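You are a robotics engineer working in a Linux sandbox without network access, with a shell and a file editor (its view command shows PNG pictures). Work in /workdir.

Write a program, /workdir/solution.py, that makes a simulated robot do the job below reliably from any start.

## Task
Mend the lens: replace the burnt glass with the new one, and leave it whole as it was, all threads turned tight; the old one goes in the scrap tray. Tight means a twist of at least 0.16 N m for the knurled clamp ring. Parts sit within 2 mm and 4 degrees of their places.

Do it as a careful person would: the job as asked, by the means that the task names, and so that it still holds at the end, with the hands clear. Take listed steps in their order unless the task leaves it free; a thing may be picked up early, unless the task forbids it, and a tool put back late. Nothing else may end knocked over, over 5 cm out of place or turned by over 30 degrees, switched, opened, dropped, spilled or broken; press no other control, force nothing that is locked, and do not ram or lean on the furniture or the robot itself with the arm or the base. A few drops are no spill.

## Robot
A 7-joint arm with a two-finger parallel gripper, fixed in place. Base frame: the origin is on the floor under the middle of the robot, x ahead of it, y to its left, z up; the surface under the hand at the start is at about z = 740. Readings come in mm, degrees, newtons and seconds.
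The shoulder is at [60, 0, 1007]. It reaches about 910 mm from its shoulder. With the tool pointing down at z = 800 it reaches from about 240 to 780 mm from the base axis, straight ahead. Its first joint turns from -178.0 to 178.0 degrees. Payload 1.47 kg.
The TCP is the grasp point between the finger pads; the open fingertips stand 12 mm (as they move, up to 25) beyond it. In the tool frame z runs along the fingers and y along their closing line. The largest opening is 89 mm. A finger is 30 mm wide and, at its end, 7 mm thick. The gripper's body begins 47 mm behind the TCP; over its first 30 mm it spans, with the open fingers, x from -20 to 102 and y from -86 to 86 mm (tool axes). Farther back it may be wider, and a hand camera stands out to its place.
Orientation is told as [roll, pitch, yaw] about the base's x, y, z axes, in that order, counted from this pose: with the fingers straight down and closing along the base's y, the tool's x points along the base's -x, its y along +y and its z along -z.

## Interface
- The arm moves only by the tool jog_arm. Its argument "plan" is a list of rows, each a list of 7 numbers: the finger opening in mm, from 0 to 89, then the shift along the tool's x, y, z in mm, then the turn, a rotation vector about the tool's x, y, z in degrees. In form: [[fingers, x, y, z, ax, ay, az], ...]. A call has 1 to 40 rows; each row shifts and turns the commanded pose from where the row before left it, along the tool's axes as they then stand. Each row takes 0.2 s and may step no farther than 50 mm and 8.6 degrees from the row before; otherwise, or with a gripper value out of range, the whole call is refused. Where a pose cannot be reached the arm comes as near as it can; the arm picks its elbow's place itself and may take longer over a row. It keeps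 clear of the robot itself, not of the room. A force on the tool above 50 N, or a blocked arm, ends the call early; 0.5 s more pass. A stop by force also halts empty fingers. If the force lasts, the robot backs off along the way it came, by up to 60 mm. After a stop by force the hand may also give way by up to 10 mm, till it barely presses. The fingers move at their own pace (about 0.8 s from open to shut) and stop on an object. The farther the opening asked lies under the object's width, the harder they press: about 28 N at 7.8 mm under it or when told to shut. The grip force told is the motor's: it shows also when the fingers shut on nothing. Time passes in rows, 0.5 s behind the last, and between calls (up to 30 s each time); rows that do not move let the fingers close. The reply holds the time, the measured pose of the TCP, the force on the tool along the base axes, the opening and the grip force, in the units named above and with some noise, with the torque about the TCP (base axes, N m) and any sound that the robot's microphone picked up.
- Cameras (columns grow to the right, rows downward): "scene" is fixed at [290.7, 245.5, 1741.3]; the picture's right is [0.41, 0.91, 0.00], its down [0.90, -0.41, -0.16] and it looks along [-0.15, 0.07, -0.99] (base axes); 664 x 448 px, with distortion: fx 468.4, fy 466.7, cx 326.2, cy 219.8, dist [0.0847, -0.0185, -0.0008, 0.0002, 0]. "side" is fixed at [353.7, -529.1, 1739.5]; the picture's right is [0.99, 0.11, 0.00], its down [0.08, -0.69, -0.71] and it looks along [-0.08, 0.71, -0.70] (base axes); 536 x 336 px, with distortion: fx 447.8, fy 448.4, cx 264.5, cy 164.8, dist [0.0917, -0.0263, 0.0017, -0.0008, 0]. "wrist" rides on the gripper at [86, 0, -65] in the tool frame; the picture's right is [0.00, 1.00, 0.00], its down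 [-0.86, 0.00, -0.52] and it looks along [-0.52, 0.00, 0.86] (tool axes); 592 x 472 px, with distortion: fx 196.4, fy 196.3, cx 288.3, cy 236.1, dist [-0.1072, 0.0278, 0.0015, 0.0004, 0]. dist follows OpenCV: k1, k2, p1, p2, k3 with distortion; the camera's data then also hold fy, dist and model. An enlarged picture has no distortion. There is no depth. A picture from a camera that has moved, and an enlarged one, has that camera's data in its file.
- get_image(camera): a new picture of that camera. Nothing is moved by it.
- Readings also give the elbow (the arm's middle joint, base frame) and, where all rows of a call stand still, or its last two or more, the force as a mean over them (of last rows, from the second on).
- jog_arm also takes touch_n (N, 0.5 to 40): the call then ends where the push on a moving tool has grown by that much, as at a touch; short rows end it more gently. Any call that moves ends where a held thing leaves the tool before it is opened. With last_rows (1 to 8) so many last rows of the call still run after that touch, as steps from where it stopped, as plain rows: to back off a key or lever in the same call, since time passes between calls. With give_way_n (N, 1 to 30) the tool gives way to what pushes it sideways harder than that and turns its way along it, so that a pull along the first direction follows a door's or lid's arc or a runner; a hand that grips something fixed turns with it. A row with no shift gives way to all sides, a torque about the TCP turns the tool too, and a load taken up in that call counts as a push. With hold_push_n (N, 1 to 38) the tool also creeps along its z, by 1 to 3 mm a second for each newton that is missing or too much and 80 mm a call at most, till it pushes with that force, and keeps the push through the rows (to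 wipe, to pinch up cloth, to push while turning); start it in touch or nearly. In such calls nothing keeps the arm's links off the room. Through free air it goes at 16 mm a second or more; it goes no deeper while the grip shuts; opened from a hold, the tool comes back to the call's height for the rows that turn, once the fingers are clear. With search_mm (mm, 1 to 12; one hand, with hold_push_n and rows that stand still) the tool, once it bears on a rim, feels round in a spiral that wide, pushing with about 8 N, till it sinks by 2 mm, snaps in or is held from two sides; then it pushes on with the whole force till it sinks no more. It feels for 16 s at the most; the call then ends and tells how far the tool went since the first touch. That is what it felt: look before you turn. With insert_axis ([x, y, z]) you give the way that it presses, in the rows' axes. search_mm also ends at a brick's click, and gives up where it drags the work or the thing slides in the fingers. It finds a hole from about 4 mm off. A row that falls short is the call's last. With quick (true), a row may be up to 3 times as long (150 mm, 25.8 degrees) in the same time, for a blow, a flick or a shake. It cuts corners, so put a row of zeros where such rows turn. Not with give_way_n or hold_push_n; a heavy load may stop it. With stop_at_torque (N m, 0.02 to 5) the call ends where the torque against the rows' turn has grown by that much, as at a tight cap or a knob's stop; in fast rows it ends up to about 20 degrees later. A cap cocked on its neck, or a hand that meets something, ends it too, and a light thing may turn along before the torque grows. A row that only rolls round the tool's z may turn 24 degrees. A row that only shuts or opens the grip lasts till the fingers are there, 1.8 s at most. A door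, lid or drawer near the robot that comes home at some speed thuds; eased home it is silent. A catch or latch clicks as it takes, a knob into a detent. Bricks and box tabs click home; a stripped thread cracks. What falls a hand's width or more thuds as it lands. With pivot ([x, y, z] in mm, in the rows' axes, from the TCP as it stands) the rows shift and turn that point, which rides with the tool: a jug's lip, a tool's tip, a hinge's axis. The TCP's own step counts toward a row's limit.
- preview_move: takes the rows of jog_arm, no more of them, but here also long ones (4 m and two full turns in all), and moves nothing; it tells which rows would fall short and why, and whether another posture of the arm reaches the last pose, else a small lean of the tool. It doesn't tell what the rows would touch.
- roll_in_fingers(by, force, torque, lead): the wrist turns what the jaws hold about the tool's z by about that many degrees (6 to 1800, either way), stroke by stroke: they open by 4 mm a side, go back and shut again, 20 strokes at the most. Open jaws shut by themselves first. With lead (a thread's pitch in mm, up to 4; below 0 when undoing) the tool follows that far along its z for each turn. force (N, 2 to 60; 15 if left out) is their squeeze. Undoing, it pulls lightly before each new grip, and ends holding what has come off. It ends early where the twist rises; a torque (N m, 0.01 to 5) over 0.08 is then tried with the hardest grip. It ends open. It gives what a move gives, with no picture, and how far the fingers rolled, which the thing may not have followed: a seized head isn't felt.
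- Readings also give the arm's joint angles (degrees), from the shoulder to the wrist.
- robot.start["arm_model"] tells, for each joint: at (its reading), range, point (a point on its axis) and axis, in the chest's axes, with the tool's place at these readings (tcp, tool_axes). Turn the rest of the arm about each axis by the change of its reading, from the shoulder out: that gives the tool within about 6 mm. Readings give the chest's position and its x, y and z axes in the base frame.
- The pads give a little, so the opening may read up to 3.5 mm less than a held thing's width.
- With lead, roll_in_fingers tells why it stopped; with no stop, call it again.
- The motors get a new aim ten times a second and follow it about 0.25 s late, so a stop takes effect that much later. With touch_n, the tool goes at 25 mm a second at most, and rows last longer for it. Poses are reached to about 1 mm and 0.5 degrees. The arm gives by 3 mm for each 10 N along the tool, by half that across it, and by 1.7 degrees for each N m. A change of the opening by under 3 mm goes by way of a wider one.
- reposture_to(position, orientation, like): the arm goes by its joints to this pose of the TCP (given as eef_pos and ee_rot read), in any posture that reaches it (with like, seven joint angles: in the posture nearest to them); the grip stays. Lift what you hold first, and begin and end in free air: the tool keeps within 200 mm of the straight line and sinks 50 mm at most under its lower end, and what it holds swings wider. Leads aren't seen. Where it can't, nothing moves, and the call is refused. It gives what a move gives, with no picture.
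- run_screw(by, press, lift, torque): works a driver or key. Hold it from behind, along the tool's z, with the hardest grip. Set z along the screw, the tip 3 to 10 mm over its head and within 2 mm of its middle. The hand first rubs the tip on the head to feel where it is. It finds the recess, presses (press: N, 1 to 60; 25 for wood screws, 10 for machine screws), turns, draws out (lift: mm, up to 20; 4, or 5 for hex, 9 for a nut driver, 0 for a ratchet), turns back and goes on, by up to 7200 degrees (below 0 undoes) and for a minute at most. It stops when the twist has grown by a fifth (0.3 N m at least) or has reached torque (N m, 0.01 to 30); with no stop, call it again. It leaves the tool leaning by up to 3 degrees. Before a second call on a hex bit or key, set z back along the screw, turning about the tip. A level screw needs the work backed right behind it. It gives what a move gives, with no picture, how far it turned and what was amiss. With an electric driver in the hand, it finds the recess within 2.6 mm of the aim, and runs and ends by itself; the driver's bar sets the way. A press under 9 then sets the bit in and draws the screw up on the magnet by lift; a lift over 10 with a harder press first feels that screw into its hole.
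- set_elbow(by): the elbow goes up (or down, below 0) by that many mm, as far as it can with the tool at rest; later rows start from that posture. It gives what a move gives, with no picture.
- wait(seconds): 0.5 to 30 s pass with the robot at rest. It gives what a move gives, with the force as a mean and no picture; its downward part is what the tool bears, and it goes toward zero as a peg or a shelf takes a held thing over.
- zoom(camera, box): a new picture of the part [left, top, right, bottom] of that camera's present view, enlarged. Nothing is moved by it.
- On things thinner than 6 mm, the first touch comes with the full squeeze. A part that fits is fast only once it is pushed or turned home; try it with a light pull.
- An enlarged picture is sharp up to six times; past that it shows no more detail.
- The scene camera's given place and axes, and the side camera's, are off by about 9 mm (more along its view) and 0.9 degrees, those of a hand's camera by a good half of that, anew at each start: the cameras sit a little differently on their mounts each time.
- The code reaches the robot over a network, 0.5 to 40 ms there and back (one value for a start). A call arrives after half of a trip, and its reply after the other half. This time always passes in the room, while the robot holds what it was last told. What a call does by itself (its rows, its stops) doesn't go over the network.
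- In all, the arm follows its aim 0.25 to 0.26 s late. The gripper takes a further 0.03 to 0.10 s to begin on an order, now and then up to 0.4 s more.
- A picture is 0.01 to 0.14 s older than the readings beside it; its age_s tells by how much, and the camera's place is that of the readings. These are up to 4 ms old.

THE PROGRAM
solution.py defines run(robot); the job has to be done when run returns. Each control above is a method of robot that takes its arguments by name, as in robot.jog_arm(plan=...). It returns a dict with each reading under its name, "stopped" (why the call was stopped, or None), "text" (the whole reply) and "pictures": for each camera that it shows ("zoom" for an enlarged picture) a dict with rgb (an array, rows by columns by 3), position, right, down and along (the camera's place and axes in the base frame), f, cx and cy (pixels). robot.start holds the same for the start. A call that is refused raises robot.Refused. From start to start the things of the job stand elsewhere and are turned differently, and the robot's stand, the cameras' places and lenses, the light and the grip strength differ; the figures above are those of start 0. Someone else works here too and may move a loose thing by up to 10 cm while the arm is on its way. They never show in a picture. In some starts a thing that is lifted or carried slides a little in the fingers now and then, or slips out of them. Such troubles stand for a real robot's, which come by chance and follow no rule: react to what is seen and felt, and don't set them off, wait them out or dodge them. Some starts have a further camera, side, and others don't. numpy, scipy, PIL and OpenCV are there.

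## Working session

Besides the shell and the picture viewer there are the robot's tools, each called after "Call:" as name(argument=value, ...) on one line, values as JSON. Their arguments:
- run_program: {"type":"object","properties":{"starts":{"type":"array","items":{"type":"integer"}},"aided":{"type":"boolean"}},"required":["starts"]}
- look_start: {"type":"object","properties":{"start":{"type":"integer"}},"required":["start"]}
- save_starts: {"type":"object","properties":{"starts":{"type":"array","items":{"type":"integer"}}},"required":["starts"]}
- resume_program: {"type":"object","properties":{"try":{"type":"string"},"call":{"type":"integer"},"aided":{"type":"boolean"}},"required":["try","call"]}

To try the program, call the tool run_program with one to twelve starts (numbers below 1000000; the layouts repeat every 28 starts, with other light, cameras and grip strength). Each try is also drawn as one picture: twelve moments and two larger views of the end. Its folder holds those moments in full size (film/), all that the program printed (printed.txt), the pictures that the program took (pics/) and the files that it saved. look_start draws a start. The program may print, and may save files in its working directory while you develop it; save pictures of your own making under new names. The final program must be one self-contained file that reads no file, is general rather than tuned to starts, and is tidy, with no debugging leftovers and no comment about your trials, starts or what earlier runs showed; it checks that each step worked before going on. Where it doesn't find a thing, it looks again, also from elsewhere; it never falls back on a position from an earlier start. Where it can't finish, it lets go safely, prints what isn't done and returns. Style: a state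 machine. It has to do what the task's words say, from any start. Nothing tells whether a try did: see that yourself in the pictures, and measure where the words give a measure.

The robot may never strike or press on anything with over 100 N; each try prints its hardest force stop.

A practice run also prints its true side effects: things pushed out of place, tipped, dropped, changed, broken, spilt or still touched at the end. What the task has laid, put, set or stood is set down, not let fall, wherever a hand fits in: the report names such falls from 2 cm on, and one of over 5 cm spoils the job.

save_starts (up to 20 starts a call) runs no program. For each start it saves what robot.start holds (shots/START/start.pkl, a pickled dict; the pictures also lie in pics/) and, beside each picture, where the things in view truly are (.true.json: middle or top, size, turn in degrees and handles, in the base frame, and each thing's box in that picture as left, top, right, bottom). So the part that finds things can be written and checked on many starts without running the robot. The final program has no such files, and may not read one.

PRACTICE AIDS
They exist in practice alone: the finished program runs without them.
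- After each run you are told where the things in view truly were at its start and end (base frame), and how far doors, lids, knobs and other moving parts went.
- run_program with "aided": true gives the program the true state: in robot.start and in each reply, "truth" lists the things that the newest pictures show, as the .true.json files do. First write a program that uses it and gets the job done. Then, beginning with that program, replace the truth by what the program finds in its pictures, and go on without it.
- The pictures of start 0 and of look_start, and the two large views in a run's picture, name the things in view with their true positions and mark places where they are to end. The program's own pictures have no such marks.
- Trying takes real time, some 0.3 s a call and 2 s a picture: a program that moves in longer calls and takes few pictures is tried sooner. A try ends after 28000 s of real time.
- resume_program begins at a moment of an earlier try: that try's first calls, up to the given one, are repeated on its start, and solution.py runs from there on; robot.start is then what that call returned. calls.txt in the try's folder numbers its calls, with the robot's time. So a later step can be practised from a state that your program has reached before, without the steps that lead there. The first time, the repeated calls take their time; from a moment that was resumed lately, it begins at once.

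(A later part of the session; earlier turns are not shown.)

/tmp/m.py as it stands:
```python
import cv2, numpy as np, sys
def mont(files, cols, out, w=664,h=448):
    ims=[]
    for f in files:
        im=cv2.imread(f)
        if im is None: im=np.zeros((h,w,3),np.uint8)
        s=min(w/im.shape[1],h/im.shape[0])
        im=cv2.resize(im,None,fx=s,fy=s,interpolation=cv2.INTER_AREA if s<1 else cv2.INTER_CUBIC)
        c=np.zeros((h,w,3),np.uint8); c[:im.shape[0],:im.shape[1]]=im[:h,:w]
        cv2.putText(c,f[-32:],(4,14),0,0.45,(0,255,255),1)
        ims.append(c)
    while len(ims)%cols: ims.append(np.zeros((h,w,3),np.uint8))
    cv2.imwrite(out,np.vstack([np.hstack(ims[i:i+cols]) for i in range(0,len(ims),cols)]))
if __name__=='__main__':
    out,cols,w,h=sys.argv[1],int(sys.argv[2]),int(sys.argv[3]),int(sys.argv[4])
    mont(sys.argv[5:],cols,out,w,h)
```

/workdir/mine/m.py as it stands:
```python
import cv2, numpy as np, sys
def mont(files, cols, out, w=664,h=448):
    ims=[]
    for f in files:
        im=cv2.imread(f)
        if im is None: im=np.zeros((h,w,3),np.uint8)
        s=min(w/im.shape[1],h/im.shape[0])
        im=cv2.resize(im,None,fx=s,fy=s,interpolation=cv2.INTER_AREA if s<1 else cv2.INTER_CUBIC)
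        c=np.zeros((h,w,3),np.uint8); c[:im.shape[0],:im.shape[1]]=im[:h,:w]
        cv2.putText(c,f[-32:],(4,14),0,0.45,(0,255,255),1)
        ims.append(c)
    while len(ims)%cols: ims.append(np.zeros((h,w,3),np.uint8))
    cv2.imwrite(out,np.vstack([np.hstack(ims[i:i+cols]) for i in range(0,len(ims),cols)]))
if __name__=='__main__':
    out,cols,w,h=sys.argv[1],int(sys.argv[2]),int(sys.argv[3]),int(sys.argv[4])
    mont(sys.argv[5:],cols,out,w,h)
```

Call:
run_program(starts=[764,765,766,767])

```text
start 764: the program ran to its end; ended at 516 s after 267 calls; force stops 0; side effects: none; picture: runs/047_start764/film.png
truly, at the start (base frame, mm): new glass middle [102.0, 514.0, 747.0], turned -47.0 degrees; green thrust ring middle [364.0, 407.0, 824.0], turned -45.0 degrees; knurled clamp ring middle [364.0, 407.0, 819.0], turned -45.0 degrees; burnt glass middle [364.0, 407.0, 814.0], turned -45.0 degrees; lens scrap top [495.0, 185.0, 744.0], turned -52.0 degrees; scrap tray middle [495.0, 185.0, 752.0], turned -52.0 degrees
truly, at the end (base frame, mm): new glass middle [364.0, 406.0, 814.0], turned -43.0 degrees; green thrust ring middle [364.0, 407.0, 824.0], turned -46.0 degrees; knurled clamp ring middle [364.0, 407.0, 819.0], turned -109.0 degrees; burnt glass middle [495.0, 185.0, 751.0], turned -165.0 degrees; lens scrap top [495.0, 185.0, 744.0], turned -52.0 degrees; scrap tray middle [495.0, 185.0, 752.0], turned -52.0 degrees; lens leaflet middle [515.0, 504.0, 873.0], turned -43.0 degrees; rubber pad middle [230.0, 513.0, 744.0], turned -45.0 degrees
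The clamp ring is set aside.
The thrust ring is set aside.
The burnt glass is laid in the scrap tray.
The new glass is fitted to the lens.
The thrust ring is fitted to the lens.
The clamp ring is tight at 0.31 N m.
The clamp ring is fitted to the lens.
The lens is mended.

start 765: the program ran to its end; ended at 497 s after 257 calls; force stops 0; side effects: none; picture: runs/047_start765/film.png
truly, at the start (base frame, mm): new glass middle [153.0, 550.0, 752.0], turned -37.0 degrees; green thrust ring middle [293.0, 477.0, 824.0], turned -45.0 degrees; knurled clamp ring middle [293.0, 477.0, 819.0], turned -45.0 degrees; burnt glass middle [293.0, 477.0, 814.0], turned -45.0 degrees; lens scrap top [523.0, 289.0, 744.0], turned -29.0 degrees; scrap tray middle [523.0, 289.0, 752.0], turned -29.0 degrees; yellow sensor middle [686.0, -163.0, 766.0], turned 135.0 degrees; yellow sensor middle [728.0, -120.0, 766.0], turned 135.0 degrees
truly, at the end (base frame, mm): new glass middle [294.0, 477.0, 814.0], turned -37.0 degrees; green thrust ring middle [294.0, 477.0, 824.0], turned -45.0 degrees; knurled clamp ring middle [293.0, 477.0, 819.0], turned -107.0 degrees; burnt glass middle [522.0, 291.0, 751.0], turned -133.0 degrees; lens scrap top [523.0, 289.0, 744.0], turned -29.0 degrees; scrap tray middle [523.0, 289.0, 752.0], turned -29.0 degrees; lens leaflet middle [397.0, 636.0, 873.0], turned -42.0 degrees
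The clamp ring is set aside.
The thrust ring is set aside.
The burnt glass is laid in the scrap tray.
The new glass is fitted to the lens.
The thrust ring is fitted to the lens.
The clamp ring is tight at 0.29 N m.
The clamp ring is fitted to the lens.
The lens is mended.

start 766: the program ran to its end; ended at 484 s after 239 calls; force stops 0; side effects: none; picture: runs/047_start766/film.png
truly, at the start (base frame, mm): new glass middle [200.0, 471.0, 747.0], turned 78.0 degrees; green thrust ring middle [293.0, 548.0, 824.0], turned -45.0 degrees; knurled clamp ring middle [293.0, 548.0, 819.0], turned -45.0 degrees; burnt glass middle [293.0, 548.0, 814.0], turned -45.0 degrees; lens scrap top [425.0, 329.0, 744.0], turned -58.0 degrees; rubber pad middle [159.0, 654.0, 744.0], turned -45.0 degrees
truly, at the end (base frame, mm): new glass middle [293.0, 548.0, 814.0], turned 78.0 degrees; green thrust ring middle [293.0, 548.0, 824.0], turned -45.0 degrees; knurled clamp ring middle [293.0, 548.0, 819.0], turned -92.0 degrees; burnt glass middle [423.0, 332.0, 751.0], turned 165.0 degrees; lens scrap top [425.0, 329.0, 744.0], turned -58.0 degrees; scrap tray middle [425.0, 329.0, 752.0], turned -58.0 degrees; lens leaflet middle [416.0, 681.0, 873.0], turned -49.0 degrees
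The clamp ring is set aside.
The thrust ring is set aside.
The burnt glass is laid in the scrap tray.
The new glass is fitted to the lens.
The thrust ring is fitted to the lens.
The clamp ring is tight at 0.24 N m.
The clamp ring is fitted to the lens.
The lens is mended.

start 767: the program ran to its end; ended at 470 s after 231 calls; force stops 0; side effects: none; picture: runs/047_start767/film.png
truly, at the start (base frame, mm): new glass middle [152.0, 444.0, 747.0], turned 64.0 degrees; green thrust ring middle [258.0, 513.0, 824.0], turned -45.0 degrees; knurled clamp ring middle [258.0, 513.0, 819.0], turned -45.0 degrees; burnt glass middle [258.0, 513.0, 814.0], turned -45.0 degrees; lens scrap top [404.0, 368.0, 744.0], turned -38.0 degrees; scrap tray middle [404.0, 368.0, 752.0], turned -38.0 degrees; rubber pad middle [124.0, 619.0, 744.0], turned -45.0 degrees
truly, at the end (base frame, mm): new glass middle [258.0, 512.0, 814.0], turned 65.0 degrees; green thrust ring middle [258.0, 513.0, 824.0], turned -45.0 degrees; knurled clamp ring middle [258.0, 513.0, 819.0], turned -74.0 degrees; burnt glass middle [405.0, 369.0, 751.0], turned -165.0 degrees; lens scrap top [404.0, 368.0, 744.0], turned -38.0 degrees; scrap tray middle [404.0, 368.0, 752.0], turned -38.0 degrees; lens leaflet middle [372.0, 660.0, 873.0], turned -43.0 degrees; rubber pad middle [124.0, 619.0, 744.0], turned -45.0 degrees
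The clamp ring is set aside.
The thrust ring is set aside.
The burnt glass is laid in the scrap tray.
The new glass is fitted to the lens.
The thrust ring is fitted to the lens.
The clamp ring is tight at 0.28 N m.
The clamp ring is fitted to the lens.
The lens is mended.
```

```bash
cd /workdir; P=runs/045_start749/pics; python3 mine/m.py mine/b.png 4 400 320 $P/183_zoom.png $P/186_zoom.png $P/187_zoom.png $P/190_wrist.png $P/191_zoom.png $P/195_zoom.png $P/198_zoom.png $P/201_zoom.png; for s in 755 761 763 758; do echo $s; ls runs/046_start$s/pics/*.png | xargs -n1 basename | tail -32 | tr '\n' ' '; echo; done
```

```text
755
031_zoom.png 035_zoom.png 097_wrist.png 100_zoom.png 107_zoom.png 110_zoom.png 120_wrist.png 123_zoom.png 129_zoom.png 132_zoom.png 140_wrist.png 142_zoom.png 148_zoom.png 151_zoom.png 160_zoom.png 167_zoom.png 169_zoom.png 181_zoom.png 182_zoom.png 186_wrist.png 187_zoom.png 190_zoom.png 192_zoom.png 194_zoom.png 205_zoom.png 219_zoom.png 222_zoom.png 223_zoom.png 234_zoom.png 303_zoom.png 306_wrist.png 307_zoom.png 
761
030_wrist.png 031_zoom.png 032_zoom.png 037_zoom.png 092_wrist.png 095_zoom.png 102_zoom.png 105_zoom.png 116_wrist.png 119_zoom.png 125_zoom.png 128_zoom.png 138_wrist.png 140_zoom.png 146_zoom.png 149_zoom.png 158_zoom.png 166_zoom.png 168_zoom.png 169_zoom.png 173_wrist.png 174_zoom.png 177_zoom.png 179_zoom.png 182_zoom.png 190_zoom.png 199_zoom.png 202_zoom.png 209_zoom.png 279_zoom.png 282_wrist.png 283_zoom.png 
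763
015_zoom.png 018_zoom.png 030_wrist.png 031_zoom.png 036_zoom.png 089_wrist.png 092_zoom.png 099_zoom.png 102_zoom.png 109_wrist.png 111_zoom.png 118_zoom.png 121_zoom.png 132_wrist.png 134_zoom.png 141_zoom.png 144_zoom.png 154_zoom.png 169_zoom.png 172_zoom.png 180_zoom.png 182_wrist.png 185_zoom.png 191_zoom.png 193_zoom.png 201_zoom.png 212_zoom.png 215_zoom.png 223_zoom.png 297_zoom.png 300_wrist.png 301_zoom.png 
758
011_zoom.png 013_zoom.png 015_zoom.png 018_zoom.png 031_wrist.png 032_zoom.png 036_zoom.png 093_wrist.png 096_zoom.png 103_zoom.png 106_zoom.png 116_wrist.png 119_zoom.png 125_zoom.png 128_zoom.png 138_wrist.png 140_zoom.png 146_zoom.png 149_zoom.png 158_wrist.png 159_zoom.png 162_zoom.png 169_zoom.png 179_zoom.png 182_zoom.png 189_zoom.png 199_zoom.png 202_zoom.png 212_zoom.png 271_zoom.png 275_wrist.png 276_zoom.png 
```

View /workdir/mine/b.png

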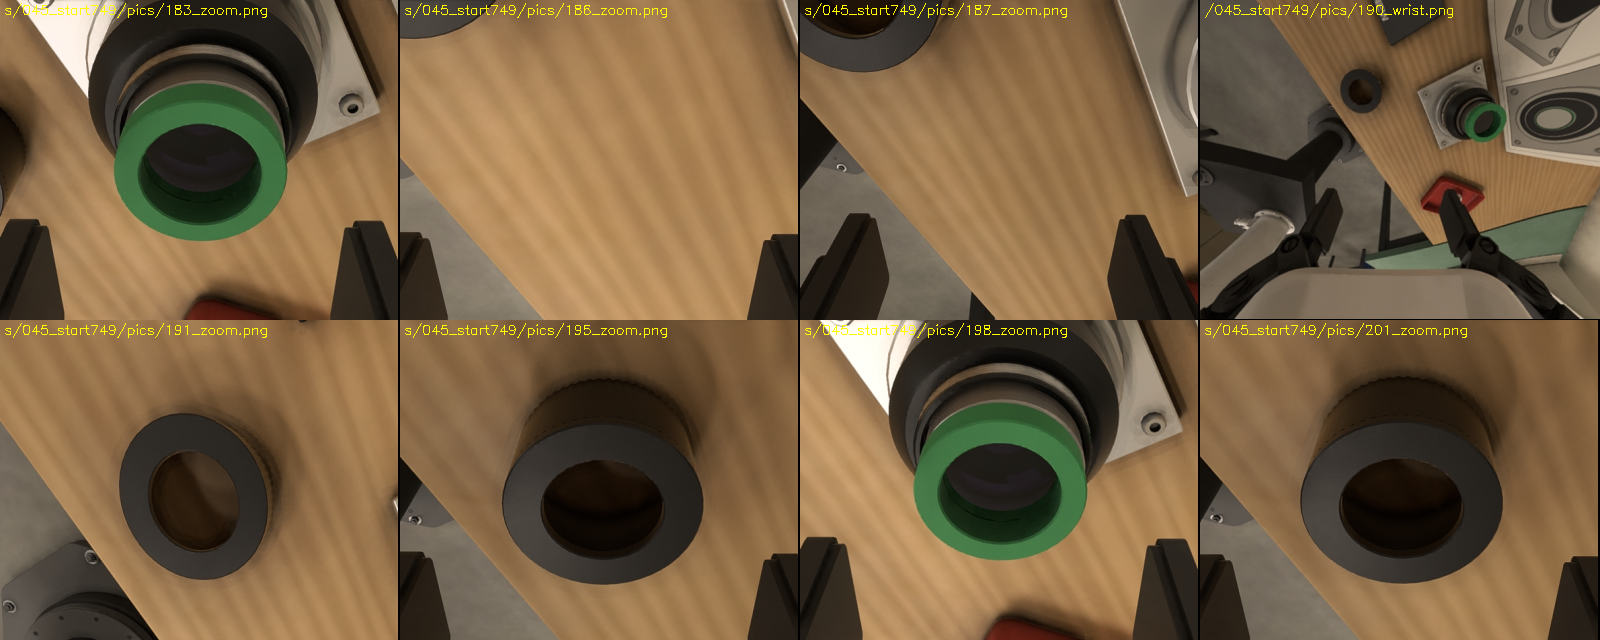

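```bash
cd /workdir; A=runs/046_start755/pics; B=runs/046_start761/pics; C=runs/046_start763/pics; python3 mine/m.py mine/b.png 5 340 270 $A/169_zoom.png $A/181_zoom.png $A/186_wrist.png $A/190_zoom.png $A/194_zoom.png $B/166_zoom.png $B/169_zoom.png $B/173_wrist.png $B/177_zoom.png $B/182_zoom.png $C/172_zoom.png $C/180_zoom.png $C/185_zoom.png $C/193_zoom.png $C/201_zoom.png; files=""; for d in runs/046_start7* runs/047_start7*; do files="$files $(ls $d/pics/*_zoom.png | tail -2 | tr '\n' ' ')"; done; python3 mine/m.py mine/a.png 8 236 188 $files; md5sum solution.py mine/final_v4.py runs/047_start767/solution.py; grep -h "tight at" runs/04[567]_*/printed.txt | sort | uniq -c; grep -c slipped runs/04[567]_*/printed.txt | grep -v ':0'
```

```text
e37746a301e855b8251ac6e3eb4665d5  solution.py
e37746a301e855b8251ac6e3eb4665d5  mine/final_v4.py
e37746a301e855b8251ac6e3eb4665d5  runs/047_start767/solution.py
      6 The clamp ring is tight at 0.24 N m.
     11 The clamp ring is tight at 0.25 N m.
      4 The clamp ring is tight at 0.26 N m.
      3 The clamp ring is tight at 0.27 N m.
      2 The clamp ring is tight at 0.28 N m.
      1 The clamp ring is tight at 0.29 N m.
      1 The clamp ring is tight at 0.31 N m.
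runs/045_start751/printed.txt:2
runs/046_start758/printed.txt:1
```

View /workdir/mine/b.png

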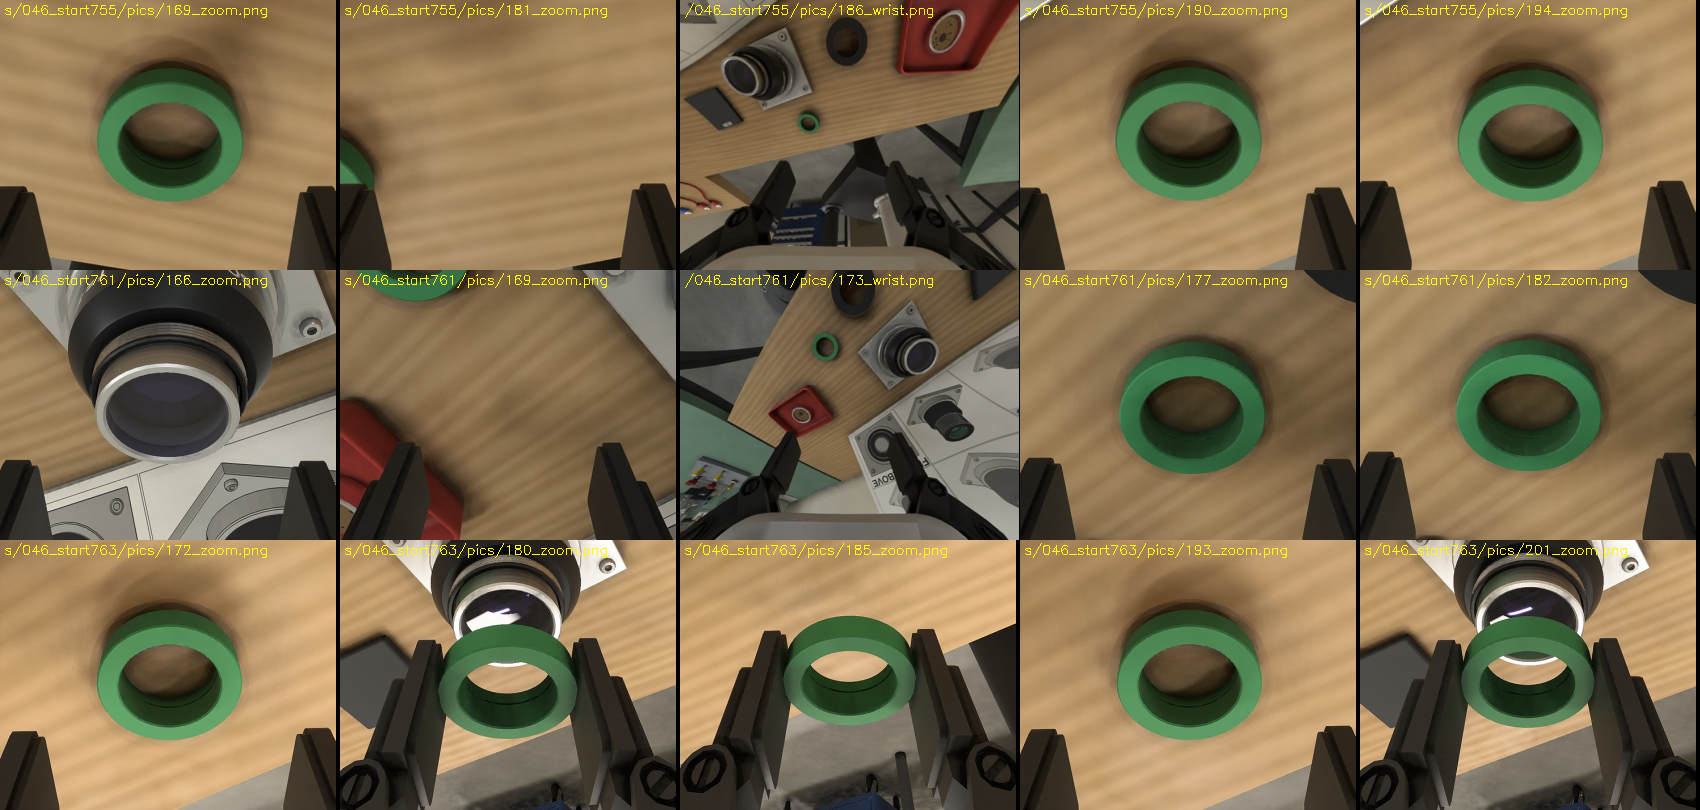

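View /workdir/mine/a.png

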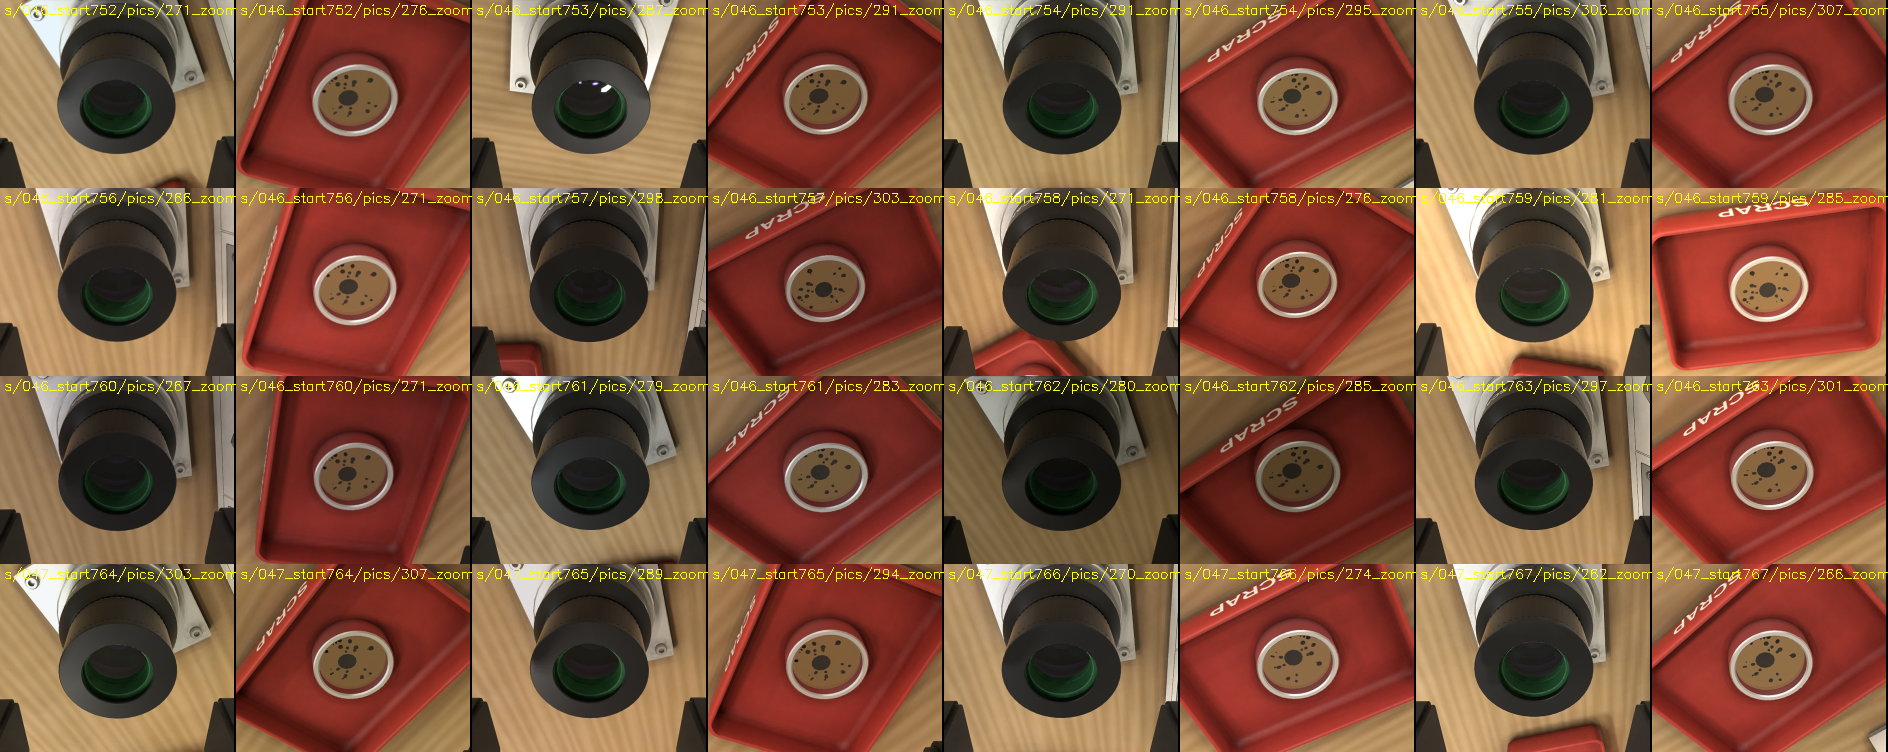

